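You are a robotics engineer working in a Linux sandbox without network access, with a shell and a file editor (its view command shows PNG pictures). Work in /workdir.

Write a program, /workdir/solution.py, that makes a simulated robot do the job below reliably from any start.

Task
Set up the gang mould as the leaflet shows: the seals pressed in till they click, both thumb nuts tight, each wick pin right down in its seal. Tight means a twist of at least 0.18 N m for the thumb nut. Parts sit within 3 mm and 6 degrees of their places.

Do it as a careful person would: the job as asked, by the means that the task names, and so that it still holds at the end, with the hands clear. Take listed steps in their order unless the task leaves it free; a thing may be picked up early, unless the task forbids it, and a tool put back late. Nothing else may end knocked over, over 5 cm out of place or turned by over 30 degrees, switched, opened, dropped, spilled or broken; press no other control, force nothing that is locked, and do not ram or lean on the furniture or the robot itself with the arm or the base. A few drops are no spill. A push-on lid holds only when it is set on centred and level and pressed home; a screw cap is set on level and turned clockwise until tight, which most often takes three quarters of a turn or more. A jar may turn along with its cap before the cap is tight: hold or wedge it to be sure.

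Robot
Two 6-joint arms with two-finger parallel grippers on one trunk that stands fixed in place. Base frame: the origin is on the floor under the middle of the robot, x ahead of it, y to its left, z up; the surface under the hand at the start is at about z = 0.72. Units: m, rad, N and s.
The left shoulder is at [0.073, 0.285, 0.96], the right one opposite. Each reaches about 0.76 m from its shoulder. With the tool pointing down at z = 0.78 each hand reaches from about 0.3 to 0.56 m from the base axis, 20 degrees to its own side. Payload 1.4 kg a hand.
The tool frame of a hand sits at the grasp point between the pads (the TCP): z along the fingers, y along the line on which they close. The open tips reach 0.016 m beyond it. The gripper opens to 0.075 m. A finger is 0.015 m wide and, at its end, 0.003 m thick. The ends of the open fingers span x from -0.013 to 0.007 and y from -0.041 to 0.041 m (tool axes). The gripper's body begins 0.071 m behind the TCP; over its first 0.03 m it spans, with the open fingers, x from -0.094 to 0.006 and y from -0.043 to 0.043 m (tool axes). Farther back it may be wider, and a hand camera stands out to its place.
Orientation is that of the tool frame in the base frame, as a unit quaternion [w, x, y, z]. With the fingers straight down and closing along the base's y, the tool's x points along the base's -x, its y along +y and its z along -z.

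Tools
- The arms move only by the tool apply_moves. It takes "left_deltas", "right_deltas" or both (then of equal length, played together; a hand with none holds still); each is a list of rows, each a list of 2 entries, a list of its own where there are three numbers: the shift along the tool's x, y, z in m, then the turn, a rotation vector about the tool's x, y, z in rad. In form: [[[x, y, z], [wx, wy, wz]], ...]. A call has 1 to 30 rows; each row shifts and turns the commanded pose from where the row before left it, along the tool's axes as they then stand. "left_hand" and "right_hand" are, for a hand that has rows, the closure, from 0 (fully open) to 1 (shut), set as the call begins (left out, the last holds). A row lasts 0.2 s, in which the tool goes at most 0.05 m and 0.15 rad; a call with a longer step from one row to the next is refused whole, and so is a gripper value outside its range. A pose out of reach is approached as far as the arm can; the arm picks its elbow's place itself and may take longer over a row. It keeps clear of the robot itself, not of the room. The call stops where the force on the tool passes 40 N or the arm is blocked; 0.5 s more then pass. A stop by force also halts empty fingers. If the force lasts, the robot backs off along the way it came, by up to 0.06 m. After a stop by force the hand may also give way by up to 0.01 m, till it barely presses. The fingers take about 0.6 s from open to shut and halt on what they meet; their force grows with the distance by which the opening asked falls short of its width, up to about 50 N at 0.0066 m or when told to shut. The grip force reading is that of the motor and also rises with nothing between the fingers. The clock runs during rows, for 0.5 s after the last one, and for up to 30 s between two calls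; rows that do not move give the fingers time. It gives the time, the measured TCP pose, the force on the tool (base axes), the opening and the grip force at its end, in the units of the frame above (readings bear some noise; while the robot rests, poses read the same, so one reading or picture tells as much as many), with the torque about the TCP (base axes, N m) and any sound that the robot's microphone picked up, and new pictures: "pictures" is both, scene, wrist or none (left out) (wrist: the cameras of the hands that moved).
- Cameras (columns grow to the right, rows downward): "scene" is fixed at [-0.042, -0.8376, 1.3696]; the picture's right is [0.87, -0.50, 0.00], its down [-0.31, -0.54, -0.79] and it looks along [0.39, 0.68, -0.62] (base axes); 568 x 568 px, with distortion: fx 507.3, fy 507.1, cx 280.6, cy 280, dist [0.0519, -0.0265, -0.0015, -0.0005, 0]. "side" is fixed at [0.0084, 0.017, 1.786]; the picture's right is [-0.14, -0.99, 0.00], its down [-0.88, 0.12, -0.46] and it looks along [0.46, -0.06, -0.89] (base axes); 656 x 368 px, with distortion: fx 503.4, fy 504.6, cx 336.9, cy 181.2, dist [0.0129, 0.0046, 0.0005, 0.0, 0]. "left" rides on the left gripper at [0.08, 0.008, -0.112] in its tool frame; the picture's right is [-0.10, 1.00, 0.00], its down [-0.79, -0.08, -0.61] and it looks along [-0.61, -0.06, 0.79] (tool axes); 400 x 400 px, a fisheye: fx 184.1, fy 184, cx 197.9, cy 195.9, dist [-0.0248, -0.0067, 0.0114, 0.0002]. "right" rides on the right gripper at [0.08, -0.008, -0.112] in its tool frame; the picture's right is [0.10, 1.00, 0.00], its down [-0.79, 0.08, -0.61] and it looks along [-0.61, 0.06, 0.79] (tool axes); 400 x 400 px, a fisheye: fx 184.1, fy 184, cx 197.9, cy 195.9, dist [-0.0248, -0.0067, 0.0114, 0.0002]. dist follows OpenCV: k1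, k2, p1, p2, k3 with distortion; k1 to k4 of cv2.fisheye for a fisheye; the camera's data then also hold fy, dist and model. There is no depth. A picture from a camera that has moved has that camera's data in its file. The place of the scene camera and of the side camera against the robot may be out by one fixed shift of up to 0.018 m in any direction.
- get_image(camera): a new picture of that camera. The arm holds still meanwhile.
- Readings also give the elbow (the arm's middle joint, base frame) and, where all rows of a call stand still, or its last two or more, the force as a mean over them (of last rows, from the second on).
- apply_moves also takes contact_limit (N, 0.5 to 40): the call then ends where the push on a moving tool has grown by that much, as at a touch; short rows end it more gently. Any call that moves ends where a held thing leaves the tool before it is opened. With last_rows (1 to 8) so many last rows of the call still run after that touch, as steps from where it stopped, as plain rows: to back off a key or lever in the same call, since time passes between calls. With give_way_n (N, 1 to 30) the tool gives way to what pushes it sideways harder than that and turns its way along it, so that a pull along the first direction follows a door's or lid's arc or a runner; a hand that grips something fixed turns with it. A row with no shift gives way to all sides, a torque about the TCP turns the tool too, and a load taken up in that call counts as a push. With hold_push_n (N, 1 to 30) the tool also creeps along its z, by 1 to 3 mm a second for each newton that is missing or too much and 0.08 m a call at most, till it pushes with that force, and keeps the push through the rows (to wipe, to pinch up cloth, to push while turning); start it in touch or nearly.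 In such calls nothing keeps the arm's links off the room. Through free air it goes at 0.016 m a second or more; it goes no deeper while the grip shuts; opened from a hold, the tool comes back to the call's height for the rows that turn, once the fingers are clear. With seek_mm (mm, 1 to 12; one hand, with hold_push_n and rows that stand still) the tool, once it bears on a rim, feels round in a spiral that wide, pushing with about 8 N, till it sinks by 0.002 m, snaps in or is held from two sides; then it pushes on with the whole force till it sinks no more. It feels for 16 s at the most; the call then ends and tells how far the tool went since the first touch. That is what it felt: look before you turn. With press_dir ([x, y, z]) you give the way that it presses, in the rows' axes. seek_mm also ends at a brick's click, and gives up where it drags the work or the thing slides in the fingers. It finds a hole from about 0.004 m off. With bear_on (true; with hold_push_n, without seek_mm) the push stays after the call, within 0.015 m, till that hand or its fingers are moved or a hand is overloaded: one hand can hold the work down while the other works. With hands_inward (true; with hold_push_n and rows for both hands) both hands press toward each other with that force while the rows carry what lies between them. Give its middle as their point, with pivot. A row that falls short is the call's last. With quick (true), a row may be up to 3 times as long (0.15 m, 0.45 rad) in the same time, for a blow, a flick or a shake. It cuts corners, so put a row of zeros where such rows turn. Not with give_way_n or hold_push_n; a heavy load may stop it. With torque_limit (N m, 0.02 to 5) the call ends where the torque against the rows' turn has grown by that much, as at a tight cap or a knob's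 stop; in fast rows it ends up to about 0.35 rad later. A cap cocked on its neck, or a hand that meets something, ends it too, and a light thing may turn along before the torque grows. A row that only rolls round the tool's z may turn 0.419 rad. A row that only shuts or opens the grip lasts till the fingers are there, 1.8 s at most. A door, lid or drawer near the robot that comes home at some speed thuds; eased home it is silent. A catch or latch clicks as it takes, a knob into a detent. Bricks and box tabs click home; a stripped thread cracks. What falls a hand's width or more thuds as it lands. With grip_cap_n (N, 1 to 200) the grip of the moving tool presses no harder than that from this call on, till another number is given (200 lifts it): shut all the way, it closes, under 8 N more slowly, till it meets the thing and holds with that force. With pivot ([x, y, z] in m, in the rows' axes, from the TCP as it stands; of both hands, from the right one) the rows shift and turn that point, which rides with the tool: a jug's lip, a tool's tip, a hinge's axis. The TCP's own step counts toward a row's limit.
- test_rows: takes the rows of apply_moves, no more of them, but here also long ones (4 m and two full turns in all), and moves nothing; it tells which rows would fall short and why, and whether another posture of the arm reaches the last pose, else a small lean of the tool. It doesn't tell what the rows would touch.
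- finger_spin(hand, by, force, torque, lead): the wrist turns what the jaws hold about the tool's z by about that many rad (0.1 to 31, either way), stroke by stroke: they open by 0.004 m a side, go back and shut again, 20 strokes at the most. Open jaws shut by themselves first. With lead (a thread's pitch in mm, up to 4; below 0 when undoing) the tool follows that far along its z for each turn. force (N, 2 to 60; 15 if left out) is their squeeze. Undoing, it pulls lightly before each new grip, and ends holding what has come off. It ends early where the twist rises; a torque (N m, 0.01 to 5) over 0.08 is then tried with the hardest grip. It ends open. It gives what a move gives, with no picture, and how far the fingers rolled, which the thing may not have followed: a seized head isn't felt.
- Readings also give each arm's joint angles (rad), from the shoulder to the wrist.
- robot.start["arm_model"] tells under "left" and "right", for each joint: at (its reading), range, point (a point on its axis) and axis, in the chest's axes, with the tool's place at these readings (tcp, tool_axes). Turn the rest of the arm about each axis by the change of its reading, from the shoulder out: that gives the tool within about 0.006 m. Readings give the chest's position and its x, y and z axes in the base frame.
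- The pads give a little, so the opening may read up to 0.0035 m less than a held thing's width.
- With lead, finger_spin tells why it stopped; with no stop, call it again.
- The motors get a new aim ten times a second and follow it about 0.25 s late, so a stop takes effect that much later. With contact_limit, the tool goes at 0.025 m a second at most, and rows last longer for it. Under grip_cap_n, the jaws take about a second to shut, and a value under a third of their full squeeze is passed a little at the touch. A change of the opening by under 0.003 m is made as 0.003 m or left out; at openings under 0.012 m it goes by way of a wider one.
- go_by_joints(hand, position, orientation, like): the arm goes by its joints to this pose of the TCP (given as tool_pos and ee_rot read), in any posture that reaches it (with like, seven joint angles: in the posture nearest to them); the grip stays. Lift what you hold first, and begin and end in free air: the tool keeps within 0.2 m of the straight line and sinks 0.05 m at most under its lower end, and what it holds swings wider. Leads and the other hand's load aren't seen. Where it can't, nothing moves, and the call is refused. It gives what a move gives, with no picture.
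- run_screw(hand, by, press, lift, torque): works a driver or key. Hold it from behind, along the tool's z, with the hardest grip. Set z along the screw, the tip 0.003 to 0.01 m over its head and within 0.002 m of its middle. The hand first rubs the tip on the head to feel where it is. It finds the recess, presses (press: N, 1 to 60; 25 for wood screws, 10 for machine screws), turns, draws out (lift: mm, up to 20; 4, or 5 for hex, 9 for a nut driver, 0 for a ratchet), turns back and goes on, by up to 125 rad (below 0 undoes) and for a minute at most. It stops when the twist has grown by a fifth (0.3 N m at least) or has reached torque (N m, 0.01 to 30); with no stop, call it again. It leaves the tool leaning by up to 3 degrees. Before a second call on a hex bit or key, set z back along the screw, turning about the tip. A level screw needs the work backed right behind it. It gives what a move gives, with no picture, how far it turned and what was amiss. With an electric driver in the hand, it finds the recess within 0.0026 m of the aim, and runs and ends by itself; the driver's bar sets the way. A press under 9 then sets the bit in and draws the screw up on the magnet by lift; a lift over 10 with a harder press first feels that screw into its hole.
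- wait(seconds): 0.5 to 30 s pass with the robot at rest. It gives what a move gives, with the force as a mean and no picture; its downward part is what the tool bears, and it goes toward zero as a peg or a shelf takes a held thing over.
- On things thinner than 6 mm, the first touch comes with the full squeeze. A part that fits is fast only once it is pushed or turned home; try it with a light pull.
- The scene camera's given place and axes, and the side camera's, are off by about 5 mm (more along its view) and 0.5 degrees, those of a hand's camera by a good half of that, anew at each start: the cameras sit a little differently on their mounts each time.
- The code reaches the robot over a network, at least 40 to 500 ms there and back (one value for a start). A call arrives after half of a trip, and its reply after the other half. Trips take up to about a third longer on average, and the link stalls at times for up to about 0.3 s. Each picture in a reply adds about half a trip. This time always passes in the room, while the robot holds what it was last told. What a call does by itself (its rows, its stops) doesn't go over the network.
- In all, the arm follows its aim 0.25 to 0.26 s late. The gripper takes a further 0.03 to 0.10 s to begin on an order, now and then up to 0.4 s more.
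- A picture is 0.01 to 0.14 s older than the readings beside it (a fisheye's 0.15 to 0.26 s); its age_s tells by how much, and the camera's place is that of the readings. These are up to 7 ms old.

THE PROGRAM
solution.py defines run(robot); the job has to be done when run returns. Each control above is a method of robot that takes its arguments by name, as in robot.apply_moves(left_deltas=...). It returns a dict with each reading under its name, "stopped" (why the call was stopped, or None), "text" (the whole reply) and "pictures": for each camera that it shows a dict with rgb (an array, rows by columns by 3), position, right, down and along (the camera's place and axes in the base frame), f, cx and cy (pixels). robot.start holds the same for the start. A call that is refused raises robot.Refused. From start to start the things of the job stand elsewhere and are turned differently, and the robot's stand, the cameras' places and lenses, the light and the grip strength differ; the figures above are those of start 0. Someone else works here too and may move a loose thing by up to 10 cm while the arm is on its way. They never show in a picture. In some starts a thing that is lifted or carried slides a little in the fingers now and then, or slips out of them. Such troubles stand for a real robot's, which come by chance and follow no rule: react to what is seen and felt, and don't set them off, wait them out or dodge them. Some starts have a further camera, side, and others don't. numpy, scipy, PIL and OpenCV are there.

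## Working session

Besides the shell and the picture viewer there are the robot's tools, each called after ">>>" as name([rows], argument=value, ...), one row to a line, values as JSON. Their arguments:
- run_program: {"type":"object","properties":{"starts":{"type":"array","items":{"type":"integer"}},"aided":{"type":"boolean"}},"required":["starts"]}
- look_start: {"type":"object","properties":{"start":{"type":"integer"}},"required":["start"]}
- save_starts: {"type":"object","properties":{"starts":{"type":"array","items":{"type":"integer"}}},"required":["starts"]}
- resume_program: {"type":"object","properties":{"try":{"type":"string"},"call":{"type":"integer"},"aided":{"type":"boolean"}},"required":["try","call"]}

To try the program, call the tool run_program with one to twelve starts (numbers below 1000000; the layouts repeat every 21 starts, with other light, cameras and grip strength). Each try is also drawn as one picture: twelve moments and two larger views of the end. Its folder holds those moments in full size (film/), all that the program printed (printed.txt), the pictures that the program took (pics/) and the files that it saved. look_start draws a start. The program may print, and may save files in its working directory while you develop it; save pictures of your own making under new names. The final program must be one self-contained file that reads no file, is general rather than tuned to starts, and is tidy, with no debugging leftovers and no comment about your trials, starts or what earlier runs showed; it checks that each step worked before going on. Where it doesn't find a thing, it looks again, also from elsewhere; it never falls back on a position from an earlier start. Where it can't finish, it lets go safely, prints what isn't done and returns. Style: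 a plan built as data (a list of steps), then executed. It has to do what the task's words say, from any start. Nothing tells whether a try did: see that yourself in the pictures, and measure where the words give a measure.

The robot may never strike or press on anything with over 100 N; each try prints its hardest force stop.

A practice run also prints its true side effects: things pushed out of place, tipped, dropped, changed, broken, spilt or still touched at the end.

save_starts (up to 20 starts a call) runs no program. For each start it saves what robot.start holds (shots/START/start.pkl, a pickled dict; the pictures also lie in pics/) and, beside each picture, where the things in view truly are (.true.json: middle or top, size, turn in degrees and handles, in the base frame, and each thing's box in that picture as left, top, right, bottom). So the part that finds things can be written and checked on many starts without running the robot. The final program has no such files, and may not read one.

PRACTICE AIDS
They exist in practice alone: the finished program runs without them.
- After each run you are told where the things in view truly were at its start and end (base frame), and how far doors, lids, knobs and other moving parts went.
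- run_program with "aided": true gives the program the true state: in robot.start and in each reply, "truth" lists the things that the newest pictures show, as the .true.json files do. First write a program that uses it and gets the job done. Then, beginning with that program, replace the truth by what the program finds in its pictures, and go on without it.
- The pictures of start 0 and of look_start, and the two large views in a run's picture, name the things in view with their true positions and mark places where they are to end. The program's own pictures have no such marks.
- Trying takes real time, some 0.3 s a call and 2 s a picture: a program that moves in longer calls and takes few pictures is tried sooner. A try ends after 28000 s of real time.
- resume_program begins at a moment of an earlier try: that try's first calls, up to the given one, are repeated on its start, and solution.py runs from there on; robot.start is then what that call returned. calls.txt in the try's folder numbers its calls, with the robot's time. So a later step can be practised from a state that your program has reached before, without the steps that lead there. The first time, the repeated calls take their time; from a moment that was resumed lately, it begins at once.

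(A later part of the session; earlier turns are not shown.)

```bash
cd /workdir; wc -l s/*.py; cat build.sh
```

```text
  160 s/a_geometry.py
  207 s/b_shapes.py
  183 s/c_vision.py
  228 s/d_arm.py
  171 s/e_finding.py
   91 s/f_paths.py
  263 s/g_bench.py
  304 s/h_handling.py
  279 s/i_steps.py
   54 s/j_plan.py
   54 s/y_dev.py
 1994 total
#!/bin/bash
# build.sh            -> dev build of the full program;  build.sh x/foo.py -> experiment;  build.sh final -> clean program
cd /workdir
if [ "$1" = final ]; then cat s/[a-x]_*.py | grep -v '#D$' > solution.py
elif [ -z "$1" ]; then (cat s/[a-y]_*.py; echo 'run = wrapped(run)') > solution.py
else cat s/[a-y]_*.py "$@" > solution.py; fi
python -c "import ast;ast.parse(open('/workdir/solution.py').read())" && wc -l solution.py
```

```bash
cd /workdir; cat s/a_geometry.py s/b_shapes.py
```

```text
"""Sets up the gang mould: seals, tubes, clamp plate, thumb nuts, caps and wick pins.

Each hand first calibrates its camera against its own fingers, and its arm against the plate and the base.
Every part is then found in pictures, picked up, measured in the hand, steered into its place and checked.
Poses are 4x4 matrices in the base frame; units are m, rad and N.
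"""
from contextlib import suppress
from dataclasses import dataclass, replace
from itertools import product

import cv2
import numpy as np
from scipy.ndimage import gaussian_filter1d
from scipy.spatial.transform import Rotation

# ---------------------------------------------------------------- geometry

X, Y, Z = np.eye(3)
MM = 0.001
DEG = np.pi / 180
TABLE = 0.72


class Trouble(Exception):
    """An action did not work out; the text says how."""


class OutOfReach(Trouble):
    """No hand can get at a part."""


def turn(axis, angle):
    """Rotation about axis 0, 1 or 2, for one angle or an array of them."""
    angle = np.asarray(angle, float)
    T = np.broadcast_to(np.eye(4), angle.shape + (4, 4)).copy()
    i, j = (axis + 1) % 3, (axis + 2) % 3
    T[..., i, i] = T[..., j, j] = np.cos(angle)
    T[..., j, i] = np.sin(angle)
    T[..., i, j] = -np.sin(angle)
    return T


def shift(vector):
    vector = np.asarray(vector, float)
    T = np.broadcast_to(np.eye(4), vector.shape[:-1] + (4, 4)).copy()
    T[..., :3, 3] = vector
    return T


def rigid(six):
    """The pose that a shift and a rotation vector stand for."""
    six = np.array(six, float)
    T = shift(six[..., :3])
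    T[..., :3, :3] = Rotation.from_rotvec(six[..., 3:]).as_matrix()
    return T


def six_of(T):
    return np.concatenate([T[..., :3, 3], Rotation.from_matrix(T[..., :3, :3]).as_rotvec()], -1)


inv = np.linalg.inv


def norm(vectors):
    return np.linalg.norm(vectors, axis=-1)


def place_of(T):
    return T[..., :3, 3]


def carry(T, points):
    """Points of a frame, seen from outside it; T may be a stack of poses."""
    points = np.asarray(points, float)
    if points.ndim == 1:
        return T[..., :3, :3] @ points + place_of(T)
    return points @ np.swapaxes(T[..., :3, :3], -1, -2) + place_of(T)[..., None, :]


def standing(x, y, z=TABLE, yaw=0.0):
    return shift(np.stack(np.broadcast_arrays(x, y, z), -1)) @ turn(2, yaw)


def yaw_of(T):
    return np.arctan2(T[..., 1, 0], T[..., 0, 0])


def tilt_of(T):
    return np.arccos(np.clip(T[..., 2, 2], -1, 1))


def spread(xy, z, tilt, yaw):
    """Covariance of a pose from its standard deviations."""
    return np.diag(np.square([xy, xy, z, tilt, tilt, yaw]))


# ---------------------------------------------------------------- the arm's kinematics

SHOULDER = {"left": np.array([0.06, 0.3, 0.96]), "right": np.array([0.06, -0.3, 0.96])}
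UPPER_ARM, FOREARM, FOREARM_BEND = 0.264, np.hypot(0.245, 0.06), np.arctan2(0.06, 0.245)
LINKS = shift([[0, 0, 0], [0.02, 0, 0], [0, 0, UPPER_ARM], [0.245, 0, 0.06], [0, 0, -0.074], [0, 0, 0]])
JOINT_AXES = (2, 1, 1, 1, 0, 2)
JOINT_ZEROS = np.array([0, 0, 1, 1, 0, 0]) * np.pi / 2
JOINT_LIMITS = np.array([[-2.0, -1.536, 0.035, -1.536, -1.536, -2.059], [2.0, 2.059, 3.054, 1.536, 1.536, 2.059]])
JOINT_STIFFNESS = np.array([80, 80, 80, 10, 10, 10.0])
FINGERS_DOWN = turn(1, np.pi)
FLANGE_TO_TOOL = FINGERS_DOWN @ shift([0.044, 0, 0.1663])


def leaning(yaw, pitch):
    """Tool orientation: the fingers point `pitch` off the vertical toward `yaw` and close on a level line."""
    return turn(2, yaw) @ turn(1, -np.asarray(pitch)) @ FINGERS_DOWN


def joint_frames(side, q):
    """The frames of the six joints, then the tool's."""
    T, frames = shift(SHOULDER[side]), []
    for j in range(6):
        T = T @ LINKS[j] @ turn(JOINT_AXES[j], q[..., j] - JOINT_ZEROS[j])
        frames.append(T)
    return frames + [T @ FLANGE_TO_TOOL]


def forward(side, q):
    return joint_frames(side, q)[-1]


def inverse(side, T):
    """Joint angles for tool poses; NaN where a pose is too far away."""
    flange = T @ inv(FLANGE_TO_TOOL)
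    wrist = place_of(flange) - SHOULDER[side]
    azimuth = np.arctan2(wrist[..., 1], wrist[..., 0])
    local = turn(2, -azimuth) @ flange
    pitch = np.arctan2(-local[..., 0, 2], local[..., 2, 2])
    roll = np.arcsin(np.clip(-local[..., 1, 2], -1, 1))
    spin = np.arctan2(local[..., 1, 0], local[..., 1, 1])
    out = norm(wrist[..., :2]) - 0.074 * np.sin(pitch) - 0.02
    up = wrist[..., 2] + 0.074 * np.cos(pitch)
    cosine = (out ** 2 + up ** 2 - UPPER_ARM ** 2 - FOREARM ** 2) / (2 * UPPER_ARM * FOREARM)
    bend = np.arccos(np.where(abs(cosine) < 1, cosine, np.nan))
    lift = np.arctan2(out, up) - np.arctan2(FOREARM * np.sin(bend), UPPER_ARM + FOREARM * np.cos(bend))
    elbow = bend + FOREARM_BEND
    return np.stack([azimuth, lift, elbow, np.pi - lift - elbow - pitch, roll, spin], -1)


def joint_room(q):
    """How far the joints are from their limits and from a stretched elbow; negative if out of reach."""
    room = np.minimum(q - JOINT_LIMITS[0], JOINT_LIMITS[1] - q).min(-1)
    return np.nan_to_num(np.minimum(room, (q[..., 2] - FOREARM_BEND - 0.2) / 2), nan=-1.0)


def levers(side, q, point):
    """Motion of a point that rides on the tool (three rows) and the tool's turn (three rows) per joint."""
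    frames = joint_frames(side, q)
    axes = np.stack([frames[j][..., :3, JOINT_AXES[j]] for j in range(6)], -2)
    pivots = np.stack([place_of(frame) for frame in frames[:6]], -2)
    return np.swapaxes(np.concatenate([np.cross(axes, point[..., None, :] - pivots), axes], -1), -1, -2)


# ---------------------------------------------------------------- shapes of the parts and of the hand

PLAIN = np.zeros(3)  # an edge with any change of colour; the others name the colour that lies inside it
BLUISH = np.array([-1, 0, 1]) / np.sqrt(2)
REDDISH = np.array([1, -2, 0]) / np.sqrt(5)
GREENISH = np.array([-3, 5, -2]) / np.sqrt(38)
BRASSY = np.array([0, 0, -1])
DARK = -np.ones(3) / np.sqrt(3)
ANY, FAR, NEAR = 0, -1, 1  # an edge counts from all sides, or only on the side away from or toward the camera


def edge_rows(points, tangents, outwards, tint, side):
    columns = [points, tangents, outwards, tint, [side]]
    return np.hstack([np.broadcast_to(c, (len(points), np.shape(c)[-1])) for c in columns])


def rim(radius, z, tint, side=ANY, y=0.0, count=32):
    """A level circle; with a negative radius it is the rim of a hole."""
    angles = (np.arange(count) + 0.5) * 2 * np.pi / count
    out = np.stack([np.cos(angles), np.sin(angles), 0 * angles], 1)
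    return edge_rows([0, y, z] + abs(radius) * out, np.cross(Z, out), np.sign(radius) * out, tint, side)


def stroke(a, b, outward, tint, side=ANY, step=0.005):
    a, b = np.array(a, float), np.array(b, float)
    count = max(2, round(norm(b - a) / step))
    points = a + (np.arange(count)[:, None] + 0.5) / count * (b - a)
    return edge_rows(points, (b - a) / norm(b - a), outward, tint, side)


def border(hx, hy, z, tint, side=ANY, corner=0.006):
    """A level rectangle without its corners."""
    return np.vstack([stroke([s * hx, corner - hy, z], [s * hx, hy - corner, z], s * X, tint, side) for s in (-1, 1)]
                     + [stroke([corner - hx, s * hy, z], [hx - corner, s * hy, z], s * Y, tint, side, 0.003)
                        for s in (-1, 1)])


def drum(radius, z0, z1, y=0.0, x=0.0):
    return [x, y, 0, 0, radius, z0, z1]


def block(hx, hy, z0, z1, x=0.0, y=0.0):
    return [x, y, hx, hy, 0, z0, z1]


class Shape:
    """A rigid thing in its own frame, whose origin is the middle of its foot.

    `solids` (drums and blocks) give its bulk. `edges` and `flanks` (radius, z0, z1, y, tint of a round wall)
    give what a camera sees of it.
    """

    def __init__(self, solids, edges=(), flanks=()):
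        self.solids = np.array(solids, float).reshape(-1, 7)
        self.edges = np.vstack([np.zeros((0, 13)), *edges])
        self.flanks = list(flanks)

    def distance(self, points):
        """Signed distance of points from the bulk."""
        p, s = points[..., None, :], self.solids
        dx, dy = abs(p[..., 0] - s[:, 0]) - s[:, 2], abs(p[..., 1] - s[:, 1]) - s[:, 3]
        out = np.hypot(np.maximum(dx, 0), np.maximum(dy, 0)) + np.minimum(np.maximum(dx, dy), 0) - s[:, 4]
        up = np.maximum(s[:, 5] - p[..., 2], p[..., 2] - s[:, 6])
        return (np.hypot(np.maximum(out, 0), np.maximum(up, 0)) + np.minimum(np.maximum(out, up), 0)).min(-1)

    def hides(self, eye, points, margin=0.0):
        """Which of the points lie behind the bulk."""
        s, ray = self.solids, (points - eye)[:, None] + 1e-9
        reach = s[:, 2:4] + s[:, 4:5]
        low, high = np.c_[s[:, :2] - reach, s[:, 5]] - margin, np.c_[s[:, :2] + reach, s[:, 6]] + margin
        a, b = (low - eye) / ray, (high - eye) / ray
        first, last = np.maximum(np.minimum(a, b).max(-1), 0), np.minimum(np.maximum(a, b).min(-1), 1)
        axis, flat = s[:, :2] - eye[:2], ray[..., :2]
        nearest = np.clip((axis * flat).sum(-1) / (flat ** 2).sum(-1), first, last)
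        return ((first < last) & ((s[:, 4] == 0) | (norm(nearest[..., None] * flat - axis) < s[:, 4] + margin))).any(1)

    def outline(self, eye):
        """The edges that can be seen from a point."""
        facing = ((eye - self.edges[:, :3]) * self.edges[:, 6:9]).sum(1)
        rows = [self.edges[facing * self.edges[:, 12] >= 0]]
        for radius, z0, z1, y, tint in self.flanks:
            dx, dy = eye[0], eye[1] - y
            if np.hypot(dx, dy) > 1.2 * radius:
                for angle in np.arctan2(dy, dx) + np.array([-1, 1]) * np.arccos(radius / np.hypot(dx, dy)):
                    out = np.array([np.cos(angle), np.sin(angle), 0])
                    rows.append(stroke([0, y, z0] + radius * out, [0, y, z1] + radius * out, out, tint, step=0.003))
        rows = np.vstack(rows)
        return rows[~self.hides(eye, rows[:, :3], -0.3 * MM)]


class Tumbled(Shape):
    """A round part as it looks from any side: the rims and flanks of its drums, tinted where they bound it.

    Its `skin` has points all over it, for searching; `middle` is the height on its axis about which it is turned.
    """

    def __init__(self, shape, tint, middle, holes=()):
        rims, skin = [], []
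        for radius, z0, z1 in shape.solids[:, 4:]:
            for z, up in ((z0, -1), (z1, 1)):
                rims.append(rim(radius, z, tint, count=4 + int(radius / MM)))
                rims[-1][:, 6:9] = (rims[-1][:, 6:9] + up * Z) / np.sqrt(2)
            skin += [rim(radius, z, tint, count=8) for z in np.linspace(z0, z1, 3 + int((z1 - z0) / 0.012))[1:-1]]
        super().__init__(shape.solids, rims + list(holes), [(*solid, 0, tint) for solid in shape.solids[:, 4:]])
        skin = np.vstack(skin + [rows[::2] for rows in rims])
        self.skin = Shape([], [skin[self.distance(skin[:, :3] + MM * skin[:, 6:9]) > 0.9 * MM]])
        self.middle = middle

    def outline(self, eye):
        rows = super().outline(eye)
        rows[self.hides(eye, 2 * (rows[:, :3] + MM * rows[:, 6:9]) - eye), 9:12] = 0
        return rows

    def lying(self, tilt):
        """Its pose on a floor through the origin, with the axis tilted that far and the middle over the origin."""
        lowest = (self.solids[:, 5:] * np.cos(tilt) - self.solids[:, 4:5] * np.sin(tilt)).min()
        return shift([-self.middle * np.sin(tilt), 0, -lowest]) @ turn(1, tilt)


POCKETS = (np.arange(4) - 1.5) * 0.054
POSTS = np.array([-0.14, 0.14])
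BASE_TOP, POST_TOP, STUD_TOP = 0.016, 0.0965, 0.1335
PLATE_REST = TABLE + 0.012

BASE = Shape([block(0.04, 0.16, 0, BASE_TOP)] + [drum(0.01, 0, POST_TOP, y) for y in POSTS]
             + [drum(0.004, POST_TOP, STUD_TOP, y) for y in POSTS],
             [border(0.0402, 0.1599, BASE_TOP, BLUISH)]
             + [rim(-0.0199, BASE_TOP, PLAIN, y=y, count=24) for y in POCKETS])
PLATE = Shape([block(0.028, 0.158, 0, 0.008)],
              [border(0.0278, 0.1578, 0.008, BLUISH, FAR)]
              + [rim(-0.0195, 0.008, BLUISH, FAR, y, 24) for y in POCKETS]
              + [rim(-0.0041, 0.008, BLUISH, FAR, y, 8) for y in POSTS])
SEAL = Shape([drum(0.019, 0, 0.007), drum(0.0156, 0.007, 0.015), drum(0.013, 0.015, 0.0166)],
             [rim(0.019, 0, REDDISH, NEAR), rim(0.019, 0.007, REDDISH, FAR), rim(0.0141, 0.0166, REDDISH, FAR),
              rim(0.0156, 0.00704, PLAIN, NEAR)],
             [(0.019, 0, 0.007, 0, REDDISH), (0.0156, 0.009, 0.015, 0, REDDISH)])
TUBE = Shape([drum(0.019, 0, 0.102), drum(0.0228, 0.073, 0.076), drum(0.017, 0.102, 0.104)],
             [rim(-0.0157, 0.104, -DARK), rim(0.019, 0.102, PLAIN, NEAR), rim(0.02275, 0.076, PLAIN),
              rim(0.019, 0.0761, PLAIN, NEAR), rim(0.019, 0, PLAIN, NEAR)],
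             [(0.019, 0.078, 0.101, 0, PLAIN), (0.019, 0.002, 0.07, 0, PLAIN)])
HUB_TOP = 0.019
CAP = Shape([drum(0.023, 0, 0.0156), drum(0.0065, 0.0156, HUB_TOP)],
            [rim(0.0229, 0, GREENISH, NEAR), rim(0.0229, 0.0156, GREENISH, FAR), rim(-0.0195, 0.0156, PLAIN, FAR)],
            [(0.0229, 0, 0.0156, 0, GREENISH)])
NUT = Shape([drum(0.0146, 0.0075, 0.0204), drum(0.0081, 0, 0.0075)],
            [rim(0.0146, 0.0075, BRASSY, NEAR), rim(0.0146, 0.0204, PLAIN), rim(-0.004, 0.0204, -DARK, count=12),
             rim(0.0081, 0, PLAIN, NEAR, count=16)],
            [(0.0146, 0.0075, 0.0204, 0, BRASSY), (0.0081, 0, 0.0075, 0, PLAIN)])
PIN = Shape([drum(0.0064, 0.129, 0.1457), drum(0.0015, 0, 0.129)],
            [rim(0.0064, 0.129, DARK, NEAR, count=12), rim(0.0064, 0.1457, DARK, FAR, count=12)],
            [(0.0064, 0.129, 0.1457, 0, DARK), (0.0017, 0.008, 0.126, 0, DARK)])
RACKED_PIN = Shape(PIN.solids, [PIN.edges], [PIN.flanks[0], (0.0017, 0.045, 0.126, 0, DARK)])
PIN_POINT = 0.0015  # the height at which the rod is last seen
RACK = Shape([block(0.014, 0.09, 0, 0.04)])
MOULD = Shape([block(0.028, 0.158, 0, 0.125), block(0.023, 0.104, 0, 0.136)])
REST = Shape([block(0.036, 0.004, -0.012, 0, y=y) for y in (-0.117, 0.117)] + [block(0.005, 0.117, -0.012, -0.008)])
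TRUNK = Shape([block(0.147, 0.42, 0.797, 0.851)] + [drum(0.05, 0.8, 1.044, y, x=0.049) for y in (-0.3, 0.3)])
RACK_HOLES = (np.arange(4) - 1.5) * 0.046
LEAFLET_LEAN = turn(1, 30 * DEG)
LEAFLET = Shape([block(0.1, 0.214, 0, 0.297, x=0.1)],
                [stroke(-0.2126 * Y, 0.2126 * Y, -Z, BLUISH, step=0.01)]
                + [stroke(s * 0.2126 * Y, s * 0.2126 * Y + 0.09 * Z, s * Y, BLUISH) for s in (-1, 1)])

# A finger from its tip to its root: z, thickness and front edge, in the tool frame.
FINGER = MM * np.array([[16, 2.4, -4], [14, 2.6, -5.5], [7, 3.9, -11.5], [0, 5.1, -17.2], [-7, 6.2, -22.1],
                        [-14, 7.7, -26.5], [-22, 11, -31.6], [-34, 15.9, -39.5], [-46, 20.8, -66], [-56, 24, -92],
                        [-71, 24, -94]])
TIP = np.array([0.003, 0, 0.012])  # the middle of the finger tips' round ends, in the tool frame
FINGER_BACK = 0.0064
CAMERA_MOUNT = {
    side: np.array([[0.0976 * s, -0.78694, -0.60926, 0.0801], [0.99522, 0.0773 * s, 0.05965 * s, y],
                    [0, -0.61217, 0.79072, z], [0, 0, 0, 1]])
    for side, s, y, z in (("left", -1, 0.0086, -0.1117), ("right", 1, -0.0069, -0.112))}


def finger_shape(opening):
    """The dark outline of both fingers as the hand's own camera sees it."""
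    edges = []
    for s in (-1, 1):
        outer = [[FINGER_BACK - 0.0087 * z, s * (opening / 2 + thick), z] for z, thick, _ in FINGER[1:9]]
        inner = [[x * MM, s * opening / 2, z * MM]
                 for x, z in ((-6.84, 12), (-14.32, 4), (-21.47, -6), (-28.93, -18), (-38.14, -32))]
        for line, outward in ((outer, s * Y), (inner, -s * Y)):
            edges += [stroke(a, b, outward, DARK, step=0.0025) for a, b in zip(line, line[1:])]
    return Shape([], edges)


def hand_pieces(opening):
    """Corner points of convex pieces that make up the hand."""
    pieces = [np.array(list(product((-0.094, 0.012), (-0.05, 0.05), (-0.069, -0.101)))),
              np.array(list(product((-0.075, -0.012), (-0.033, 0.033), (-0.101, -0.22))))]
    for s, upper in product((-1, 1), range(1, len(FINGER))):
        pieces.append(np.array([[x, s * (opening / 2 + y), z] for z, thick, front in FINGER[upper - 1:upper + 1]
                                for x in (front, FINGER_BACK) for y in (0, thick)]))
    return pieces


def hand_balls(opening):
    """Balls (x, y, z, radius) that fill the hand, with some margin on all but the fingers."""
    balls = [[x, s * (opening / 2 + thick / 2), z - 0.001, thick / 2] for s in (-1, 1) for z, thick, front in FINGER[1:-1]
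             for x in np.linspace(front + thick / 2, FINGER_BACK - thick / 2, 4)]
    balls += [[x, y, -0.086, 0.022] for x in (-0.079, -0.044, -0.008) for y in (-0.033, 0, 0.033)]
    balls += [[-0.044, 0, z, 0.038] for z in (-0.125, -0.165, -0.205, -0.24)] + [[-0.09, 0, -0.175, 0.04]]
    balls += [[0.015, 0, -0.12, 0.02], [0.05, 0, -0.125, 0.02], [0.088, 0, -0.118, 0.027]]
    return np.array(balls)
```

```bash
cd /workdir; cat s/c_vision.py s/d_arm.py
```

```text
# ---------------------------------------------------------------- pictures


class View:
    """A picture of a hand camera, with the arm's joints at that moment and the camera's pose."""

    def __init__(self, picture, side, q, opening):
        self.rgb = np.asarray(picture["rgb"], np.uint8)
        self.focal = np.array([picture["f"], picture["fy"]])
        self.centre = np.array([picture["cx"], picture["cy"]])
        self.bend = np.r_[np.array(picture["dist"])[::-1], 1]
        self.side, self.q, self.opening = side, q, opening
        self.pose = forward(side, q) @ CAMERA_MOUNT[side]
        self.clear = np.zeros(self.rgb.shape[:2], np.uint8)
        half = len(self.clear) // 2
        cv2.circle(self.clear, (half, half), half - 6, 1, -1)

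    def mask_hand(self, mount):
        """Marks the pixels that the hand itself covers."""
        hand = np.zeros_like(self.clear)
        for corners in hand_pieces(self.opening):
            mix = np.linspace(0, 1, 5)[:, None, None, None]
            points = (mix * corners[:, None] + (1 - mix) * corners).reshape(-1, 3)
            pixels = self.lens(carry(inv(mount), points))
            cv2.fillConvexPoly(hand, cv2.convexHull(np.round(pixels).astype(np.int32)), 1)
        self.clear[cv2.dilate(hand, np.ones((5, 5), np.uint8)) > 0] = 0

    def lens(self, points):
        off_axis = np.hypot(points[..., 0], points[..., 1]) + 1e-12
        angle = np.minimum(np.arctan2(off_axis, points[..., 2]), 1.7)
        scale = angle * np.polyval(self.bend, angle ** 2) / off_axis
        return points[..., :2] * scale[..., None] * self.focal + self.centre

    def project(self, points):
        return self.lens((points - self.eye) @ self.pose[:3, :3])

    @property
    def eye(self):
        return place_of(self.pose)

    def shows(self, pixels):
        column, row = np.moveaxis(np.clip(np.round(pixels).astype(int), 0, len(self.clear) - 1), -1, 0)
        return self.clear[row, column] > 0

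    def sample(self, pixels):
        """Colours at a two-dimensional array of pixel positions."""
        return cv2.remap(self.rgb.astype(np.float32), pixels.astype(np.float32), None, cv2.INTER_CUBIC,
                         borderMode=cv2.BORDER_REPLICATE)


@dataclass
class Match:
    """A fitted pose, its covariance, the number of edge points in view and the share of them that fit."""
    pose: np.ndarray
    covariance: np.ndarray
    count: int
    support: float


def edge_offsets(view, pixels, normals, tints, scale):
    """How far along its normal each edge point finds its edge in the picture, and how strong that edge is."""
    steps = np.arange(-max(4, 2.5 * scale), max(4, 2.5 * scale) + 0.1, 0.5)
    across = pixels[:, None] + steps[:, None] * normals[:, None]
    along = (normals[:, ::-1] * [-1, 1])[:, None]
    colours = sum(view.sample(across + k * along) for k in (-1, 0, 1)) / 3
    slope = -2 * gaussian_filter1d(colours, 1.2, axis=1, order=1)
    response = np.where(tints.any(1)[:, None], np.einsum("nsc,nc->ns", slope, tints), norm(slope))
    before, here, after = response[:, :-2], response[:, 1:-1], response[:, 2:]
    peaks = np.where((here > before) & (here >= after) & (here > 2), here, 0)
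    best = np.arange(len(peaks)), np.argmax(np.sqrt(peaks) * np.exp(-(steps[1:-1] / scale) ** 2 / 2), 1)
    curve = np.minimum(before[best] - 2 * here[best] + after[best], -1e-6)
    offsets = steps[1:-1][best[1]] + 0.25 * (before[best] - after[best]) / curve
    return np.where(peaks[best] > 0, offsets, 9.0), peaks[best]


def visible_edges(view, shape, pose, blockers):
    """Points, tangents, outward directions and tints of the edges that a view should show."""
    rows = shape.outline(carry(inv(pose), view.eye))
    points = carry(pose, rows[:, :3])
    keep = view.shows(view.project(points))
    for other, where in blockers:
        back = inv(where)
        keep &= ~other.hides(carry(back, view.eye), carry(back, points), 1.5 * MM)
    return points[keep], rows[keep, 3:6] @ pose[:3, :3].T, rows[keep, 6:9] @ pose[:3, :3].T, rows[keep, 9:12]


def fit(views, things, covariance, scales, frame=None, blockers=()):
    """Moves (shape, pose) pairs as one body till their edges lie on those of the views.

    The covariance tells how far they may move, in `frame` (by default that of the first). `scales` are
    the widths in pixels of the successive searches. Returns where that frame went.
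    """
    frame = things[0][1] if frame is None else frame
    stiffness, six = inv(covariance), np.zeros(6)
    for scale in scales:
        moved = frame @ rigid(six)
        slopes, offsets, strengths = [np.zeros((0, 6))], [np.zeros(0)], [np.zeros(0)]
        for view, (shape, pose) in product(views, things):
            others = [blocker for blocker in blockers if blocker[1] is not pose]
            points, tangents, outwards, tints = visible_edges(view, shape, moved @ inv(frame) @ pose, others)
            if not len(points):
                continue
            pixels = view.project(points)
            flow = np.stack([view.project(points + 1e-5 * axis) - pixels for axis in (X, Y, Z)], -1) / 1e-5
            normals = np.einsum("nij,nj->ni", flow, tangents)[:, ::-1] * [-1, 1]
            normals *= (np.sign(np.einsum("ni,nij,nj->n", normals, flow, outwards)) / (norm(normals) + 1e-9))[:, None]
            offset, strength = edge_offsets(view, pixels, normals, tints, scale)
            pull = np.einsum("ni,nij->nj", normals, flow) @ frame[:3, :3]
            slopes.append(np.hstack([pull, np.cross((points - place_of(moved)) @ frame[:3, :3], pull)]))
            offsets.append(offset)
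            strengths.append(strength)
        slopes, offsets, strengths = map(np.concatenate, (slopes, offsets, strengths))
        step = np.zeros(6)
        for _ in range(5):
            misfit = (offsets - slopes @ step) / (0.5 * scale)
            weighted = slopes.T * strengths / (strengths + 6) / (1 + misfit ** 2) ** 2 / (0.5 * scale) ** 2
            step = np.linalg.solve(weighted @ slopes + stiffness, weighted @ offsets - stiffness @ six)
        six = six + step
    fitting = (strengths > 3) & (abs(offsets - slopes @ step) < 0.7)
    return Match(frame @ rigid(six), inv(weighted @ slopes + stiffness), len(fitting),
                 fitting.sum() / max(len(fitting), 1))


def best_fit(view, bodies, covariance, frame, blockers, leaps):
    """Fits the likeliest of some (shape, pose) pairs; if none fits well, begins anew after each leap in `frame`."""
    def best(starts):
        return max((fit([view], [(shape, start @ inv(frame) @ pose)], covariance, (4, 3, 2, 1.5, 1), start, blockers)
                    for start, (shape, pose) in product(starts, bodies)), key=lambda match: match.support)

    near = best([frame])
    far = best(frame @ leaps) if near.support < 0.68 else near
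    return far if far.support > near.support + 0.2 else near


def contrast(views, shape, poses, reach=3 * MM, most=120):
    """For each trial pose, how well the shape's tinted edges show in the views, from -1 to 1."""
    total, count = np.zeros(len(poses)), np.full(len(poses), 10.0)
    for view in views:
        rows = shape.outline(carry(inv(poses[len(poses) // 2]), view.eye))
        rows = rows[rows[:, 9:12].any(1)]
        rows = rows[::len(rows) // most + 1]
        inside, outside = (view.project(carry(poses, rows[:, :3] + s * reach * rows[:, 6:9])) for s in (-1, 1))
        seen = view.shows(inside) & view.shows(outside)
        total += (np.tanh(((view.sample(inside) - view.sample(outside)) * rows[:, 9:12]).sum(-1) / 20) * seen).sum(1)
        count += seen.sum(1)
    return total / count


def rod_end(view, pose, guess):
    """The height on a pin at which the dark line of its rod ends in the picture; None if that is not plain to see."""
    heights = guess + np.arange(32, -26, -0.5) * MM
    across = np.cross(pose[:3, 2], place_of(pose) - view.eye)
    offsets = np.array([-4.5, -3.5, -0.6, 0.6, 3.5, 4.5])[:, None] * MM * across / norm(across)
    pixels = view.project(carry(pose, heights[:, None] * Z)[:, None] + offsets)
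    left, middle, right = np.log(np.maximum(view.sample(pixels), 0).sum(-1) + 30).reshape(-1, 3, 2).mean(-1).T
    ridge = np.minimum(left, right) - middle
    ends = np.arange(24, len(heights) - 16)
    above = np.array([ridge[end - 20:end].mean() for end in ends])
    below = np.array([abs(ridge[end:end + 16]).mean() for end in ends])
    best = (np.minimum(above, 0.15 + 0.2 * above) - below).argmax()
    around = slice(ends[best] - 8, ends[best] + 10)
    note('   rod', mm(heights[ends[best]] - guess), f2([above[best], below[best], np.ptp([left[around], right[around]])]))  #D
    if above[best] < 0.08 or below[best] > min(0.1, 0.4 * above[best]) or np.ptp([left[around], right[around]]) > 0.6:
        return None
    half = np.cumsum(ridge[around] - above[best] / 2).argmax()
    return heights[around][half]


def pull_to_rod_end(view, match, pose):
    """Corrects the match of a pin at `pose` so that its rod ends where it is seen to; returns by how much."""
    ends = (rod_end(view, pose, PIN_POINT + guess) for guess in (0, 0.03, -0.03))
    seen = next((end for end in ends if end is not None), None)
    if seen is None:
        return np.inf
    end, axis = carry(pose, PIN_POINT * Z), pose[:3, 2]
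    ray = (end - view.eye) / norm(end - view.eye)
    normal = axis - (axis @ ray) * ray
    slope = (np.array([normal, np.cross(end - place_of(match.pose), normal)]) @ match.pose[:3, :3]).ravel()
    gain = match.covariance @ slope / (slope @ match.covariance @ slope + (0.4 * MM * norm(normal)) ** 2)
    match.pose = match.pose @ rigid(gain * (normal @ axis) * (seen - PIN_POINT))
    return abs(seen - PIN_POINT)


# ---------------------------------------------------------------- one arm

STILL = [[0, 0, 0], [0, 0, 0]]
FULL_OPENING = 0.075
# The balls (x, y, z, radius) that the robot's own guard keeps off its trunk.
GUARDED = MM * np.array([[x, s * y, z, radius] for s in (-1, 1) for x, y, z, radius in (
    (99, 11, -127, 22), (-8, 45, -46, 37), (-59, 29, -226, 38), (-77, 55, -58, 29), (-5, 31, 3, 33), (-16, 0, -161, 46))])
SLACK = np.array([0.008, 0.014, 0.014, 0.012, -0.01, 0.01])  # more than a joint's aim can move before the joint follows
SHAKE = 0.012 * (-0.7) ** np.arange(6)[:, None] * np.array([1, 1, -1, 1, 1, 1])
ERROR_MEAN = np.array([0] * 6 + [0.026, 0, 0.09] + [0, 0, -0.003] + [0, 0, -0.003, 0, 0, 0])
ERROR_SPREAD = np.array([0.06, 0.02, 0.02] + [0.06] * 3 + [0.015, 0.015, 0.04] + [0.03, 0.03, 0.005]
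                        + [0.001, 0.001, 0.002] + [0.005] * 3)


class Arm:
    """Moves one arm, and keeps a model of where its hand truly is for given readings.

    `errors` holds the joints' offsets (6), their sag under the hand's weight (3), a shift of the whole
    arm (3) and of the hand on its wrist (6).
    """

    def __init__(self, robot, side):
        self.robot, self.side = robot, side
        self.reading = robot.start
        self.aim = self.command = self.q
        self.closure = 0.0
        self.mount = CAMERA_MOUNT[side]
        self.errors = ERROR_MEAN
        self.sightings = []
        self.nearby = np.eye(4)
        self.part = self.hold = None
        self.weight = 0.0
        self.trails = []
        self.setbacks = []  # tool poses at which something went wrong

    @property
    def q(self):
        w, x, y, z = self.reading[self.side + "_ee_rot"]
        T = shift(self.reading[self.side + "_tool_pos"])
        T[:3, :3] = Rotation.from_quat([x, y, z, w]).as_matrix()
        return inverse(self.side, T)

    @property
    def opening(self):
        return self.reading[self.side + "_gripper_width"]

    def joint_errors(self, q, errors):
        weight = -levers(self.side, q, carry(forward(self.side, q), [-0.044, 0, -0.12]))[..., 2, :]
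        return errors[:6] + weight * np.r_[0, errors[6:9], 0, 0]

    def modelled_tool(self, q, errors):
        return shift(errors[9:12]) @ forward(self.side, q + self.joint_errors(q, errors)) @ rigid(errors[12:])

    def tool(self, q=None):
        """The true pose of the tool."""
        return self.nearby @ self.modelled_tool(self.q if q is None else q, self.errors)

    def camera(self, q=None):
        return self.tool(q) @ self.mount

    def joints_for(self, tool):
        """The readings at which the tool truly has these poses."""
        q = inverse(self.side, inv(self.nearby @ shift(self.errors[9:12])) @ tool @ inv(rigid(self.errors[12:])))
        return q - self.joint_errors(q, self.errors)

    def room(self, q):
        """How far a posture is from the joints' limits and from the robot's trunk; negative if impossible."""
        room = np.array(joint_room(q))
        able = room > -0.1
        centres = carry(forward(self.side, q[able]), GUARDED[:, :3])
        room[able] = np.minimum(room[able], 8 * (TRUNK.distance(centres) - GUARDED[:, 3]).min(-1))
        return room

    def calibrate_mount(self, views):
        """Finds the camera's place on the hand from the outline of the fingers."""
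        for view in views:
            view.pose = self.mount
        match = fit(views, [(finger_shape(views[0].opening), np.eye(4))], spread(0.003, 0.003, 0.005, 0.005),
                    (8, 6, 4, 3, 2, 1.5, 1, 1), frame=self.mount)
        self.mount = self.mount @ inv(match.pose) @ self.mount
        for view in views:
            view.pose = self.camera(view.q)
            view.mask_hand(self.mount)

    def calibrate(self):
        """Fits `errors` to the camera poses that were measured in pictures."""
        q, measured, noise = (np.array(column) for column in zip(*self.sightings))
        play = np.diag(np.square([0.002, 0.0015, 0.0015, 0.003, 0.002, 0.002]))
        for _ in range(5):
            back = inv(self.modelled_tool(q, self.errors) @ self.mount)
            misfit = six_of(back @ measured)
            slope = np.stack([six_of(back @ self.modelled_tool(q, self.errors + 1e-5 * step) @ self.mount) / 1e-5
                              for step in np.eye(18)], -1)
            weight = inv(2 * noise + slope[..., :6] @ play @ np.swapaxes(slope[..., :6], 1, 2))
            size = np.einsum("ni,nij,nj->n", misfit, weight, misfit)
            weight /= (1 + size / max(12, 2 * np.median(size)))[:, None, None] ** 2
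            pull = np.swapaxes(slope, 1, 2) @ weight
            self.errors = self.errors + np.linalg.solve(
                (pull @ slope).sum(0) + np.diag(ERROR_SPREAD ** -2),
                np.einsum("nij,nj->i", pull, misfit) - (self.errors - ERROR_MEAN) / ERROR_SPREAD ** 2)

    def call(self, control, **arguments):
        try:
            self.reading = control(**arguments)
        except self.robot.Refused as refusal:
            raise Trouble(f"the {self.side} arm refused: {refusal}") from None
        if self.part and "heard: snap" in self.reading["text"]:
            self.part.clicked = True
        return self.reading

    def send(self, rows, **options):
        options.update({self.side + "_deltas": rows, self.side + "_hand": self.closure})
        return self.call(self.robot.apply_moves, **options)

    def steps(self, path):
        """The shifts and turns of the tool from each posture of a path to the next."""
        poses = forward(self.side, path)
        return six_of(inv(poses[:-1]) @ poses[1:])

    def play(self, aims, rest=0, **options):
        """Gives the motors one aim per row, raised by what the load would pull it down."""
        if np.isnan(aims).any():
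            raise Trouble(f"the {self.side} hand cannot reach")
        commands = self.pressing(np.vstack([aims] + [aims[-1]] * rest), TIP, self.weight * Z)
        stops = np.vstack([self.command, commands])
        steps = self.steps(stops) / (3 if options.get("quick") else 1)
        counts = np.maximum(norm(steps[:, :3]) / 0.048, norm(steps[:, 3:]) / 0.145).astype(int) + 1
        stops = np.vstack([stops[0]] + [np.linspace(a, b, n + 1)[1:] for a, b, n in zip(stops, stops[1:], counts)])
        rows = self.steps(stops).reshape(-1, 2, 3).tolist()
        for first in range(0, len(rows), 30):
            reply = self.send(rows[first:first + 30], **options)
            halted = reply["stopped"] or next((key for key in reply if "as far as" in key), None)
            if halted:
                self.aim = self.command = self.q
                raise Trouble(f"the {self.side} arm stopped: {halted}")
        self.aim, self.command = np.array(aims[-1]), commands[-1]

    def glide(self, path, speed=0.2, rest=0):
        """Follows a path of joint angles from the present aim, with a soft start and stop."""
        path = np.vstack([self.aim, path])
        if np.isnan(path).any():
            raise Trouble(f"the {self.side} hand cannot reach")
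        steps = self.steps(path)
        rows = np.r_[0, np.cumsum(np.maximum(norm(steps[:, :3]), 0.33 * norm(steps[:, 3:])) / (0.2 * speed) + 1e-9)]
        count = int(np.ceil(rows[-1])) + (2 if rows[-1] > 2 else 0)
        pace = np.minimum(np.minimum(np.arange(1, count + 1), np.arange(count, 0, -1)), 3)
        marks = np.cumsum(pace) / pace.sum() * rows[-1]
        self.play(np.stack([np.interp(marks, rows, joint) for joint in path.T], 1), rest)

    def anchor(self, q):
        """Goes to these joints by an absolute command, after which the aim is known exactly."""
        T = forward(self.side, q)
        x, y, z, w = Rotation.from_matrix(T[:3, :3]).as_quat().tolist()
        self.call(self.robot.go_by_joints, hand=self.side, position=place_of(T).tolist(), orientation=[w, x, y, z])
        self.aim = self.command = np.array(q)

    def slide(self, tool, speed=0.08):
        """Takes the tool on a straight line to a true pose."""
        path = self.joints_for(line(self.tool(), tool))
        if (self.room(path) < -0.07).any():
            raise Trouble(f"the {self.side} hand cannot reach")
        self.glide(path + np.linspace(1, 0, len(path) + 1)[1:, None] * (self.aim - self.q), speed)

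    def settle(self, tool, tolerance=1.3 * MM):
        """Shakes the friction out of the joints till the finger tips rest where that pose puts them."""
        goal, trails = self.joints_for(tool), []
        while len(trails) < 4 and norm((carry(self.tool(), TIP) - carry(tool, TIP)) * [1, 1, 0.7]) > tolerance:
            aim = goal + np.sum(trails, 0) / (len(trails) + 1)
            self.play(np.vstack([aim + SHAKE, aim]))
            trails.append(aim - self.q)
        note('   settle', len(trails), mm(carry(self.tool(), TIP) - carry(tool, TIP)))  #D

    @property
    def trail(self):
        """How far the joints have lately stayed behind their aim on the way down."""
        return np.mean(self.trails[-5:], 0) if self.trails else np.zeros(6)

    def come_down(self, tool, rise=0.014):
        """Rises and comes down to a true pose with all joints sliding, so that they trail alike each time."""
        goal = self.joints_for(tool)
        above = self.joints_for(shift(rise * Z) @ tool) - goal
        sense = np.where([0, 1, 1, 1, 0, 0], np.sign(above), np.sign(SLACK))
        start = sense * np.maximum(abs(above), abs(SLACK))
        self.play(goal + self.trail + np.vstack([above, np.outer([1, 0.65, 0.35, 0.12, 0], start)]))
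        self.trails.append(self.aim - self.q)

    def go_on_down(self, tool, speed=0.015):
        """Carries on straight down from where `come_down` ended."""
        self.glide(self.joints_for(line(self.tool(self.aim - self.trail), tool)) + self.trail, speed)

    def pressing(self, q, point, force):
        """The aim at which the arm, held at joints q, presses with that force at a point of the tool."""
        lever = levers(self.side, q, carry(forward(self.side, q), point))[..., :3, :]
        return q + (np.asarray(force)[..., None] * lever).sum(-2) / JOINT_STIFFNESS

    def press(self, q, point, force):
        """Presses down with that force, as straight as the soft joints allow."""
        lever = levers(self.side, q, carry(forward(self.side, q), point))[:3]
        stiffest = np.linalg.solve(lever / JOINT_STIFFNESS @ lever.T, Z)
        for share in np.linspace(0, 1, 6):
            aim = self.pressing(q, point, -force * (share * stiffest / stiffest[2] + (1 - share) * Z))
            lag = six_of(inv(forward(self.side, q)) @ forward(self.side, aim))
            if norm(lag[:3]) < 0.088 and norm(lag[3:]) < 0.22:
                break
        note('   press', force, f2(share), mm(norm(lag[:3])), mm(norm(lag[3:])), f2(stiffest / stiffest[2]))  #D
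        self.glide([aim], 0.1)

    def wiggle(self, q, point, down, sideways):
        """Presses down lightly while a sideways push goes round and round and the wrist turns to and fro."""
        rows = np.arange(14)
        swell = np.sin(np.linspace(0.3, np.pi, len(rows)))
        push, angles = sideways * swell, rows * 2 * np.pi / 5
        aims = self.pressing(q, point, np.c_[push * np.cos(angles), push * np.sin(angles), 0 * push - down])
        aims[:, 5] += 0.022 * swell * np.sin(rows * 2 * np.pi / 3.5)
        self.play(aims)

    def grip(self, force):
        self.closure = 1.0
        self.send([STILL] * 3, grip_cap_n=force)

    def open_to(self, opening):
        self.closure = float(np.clip(1 - opening / FULL_OPENING, 0, 1))

    def snap(self):
        picture = self.send([STILL], pictures="wrist")["pictures"][self.side]
        return View(picture, self.side, self.q, self.opening)
```

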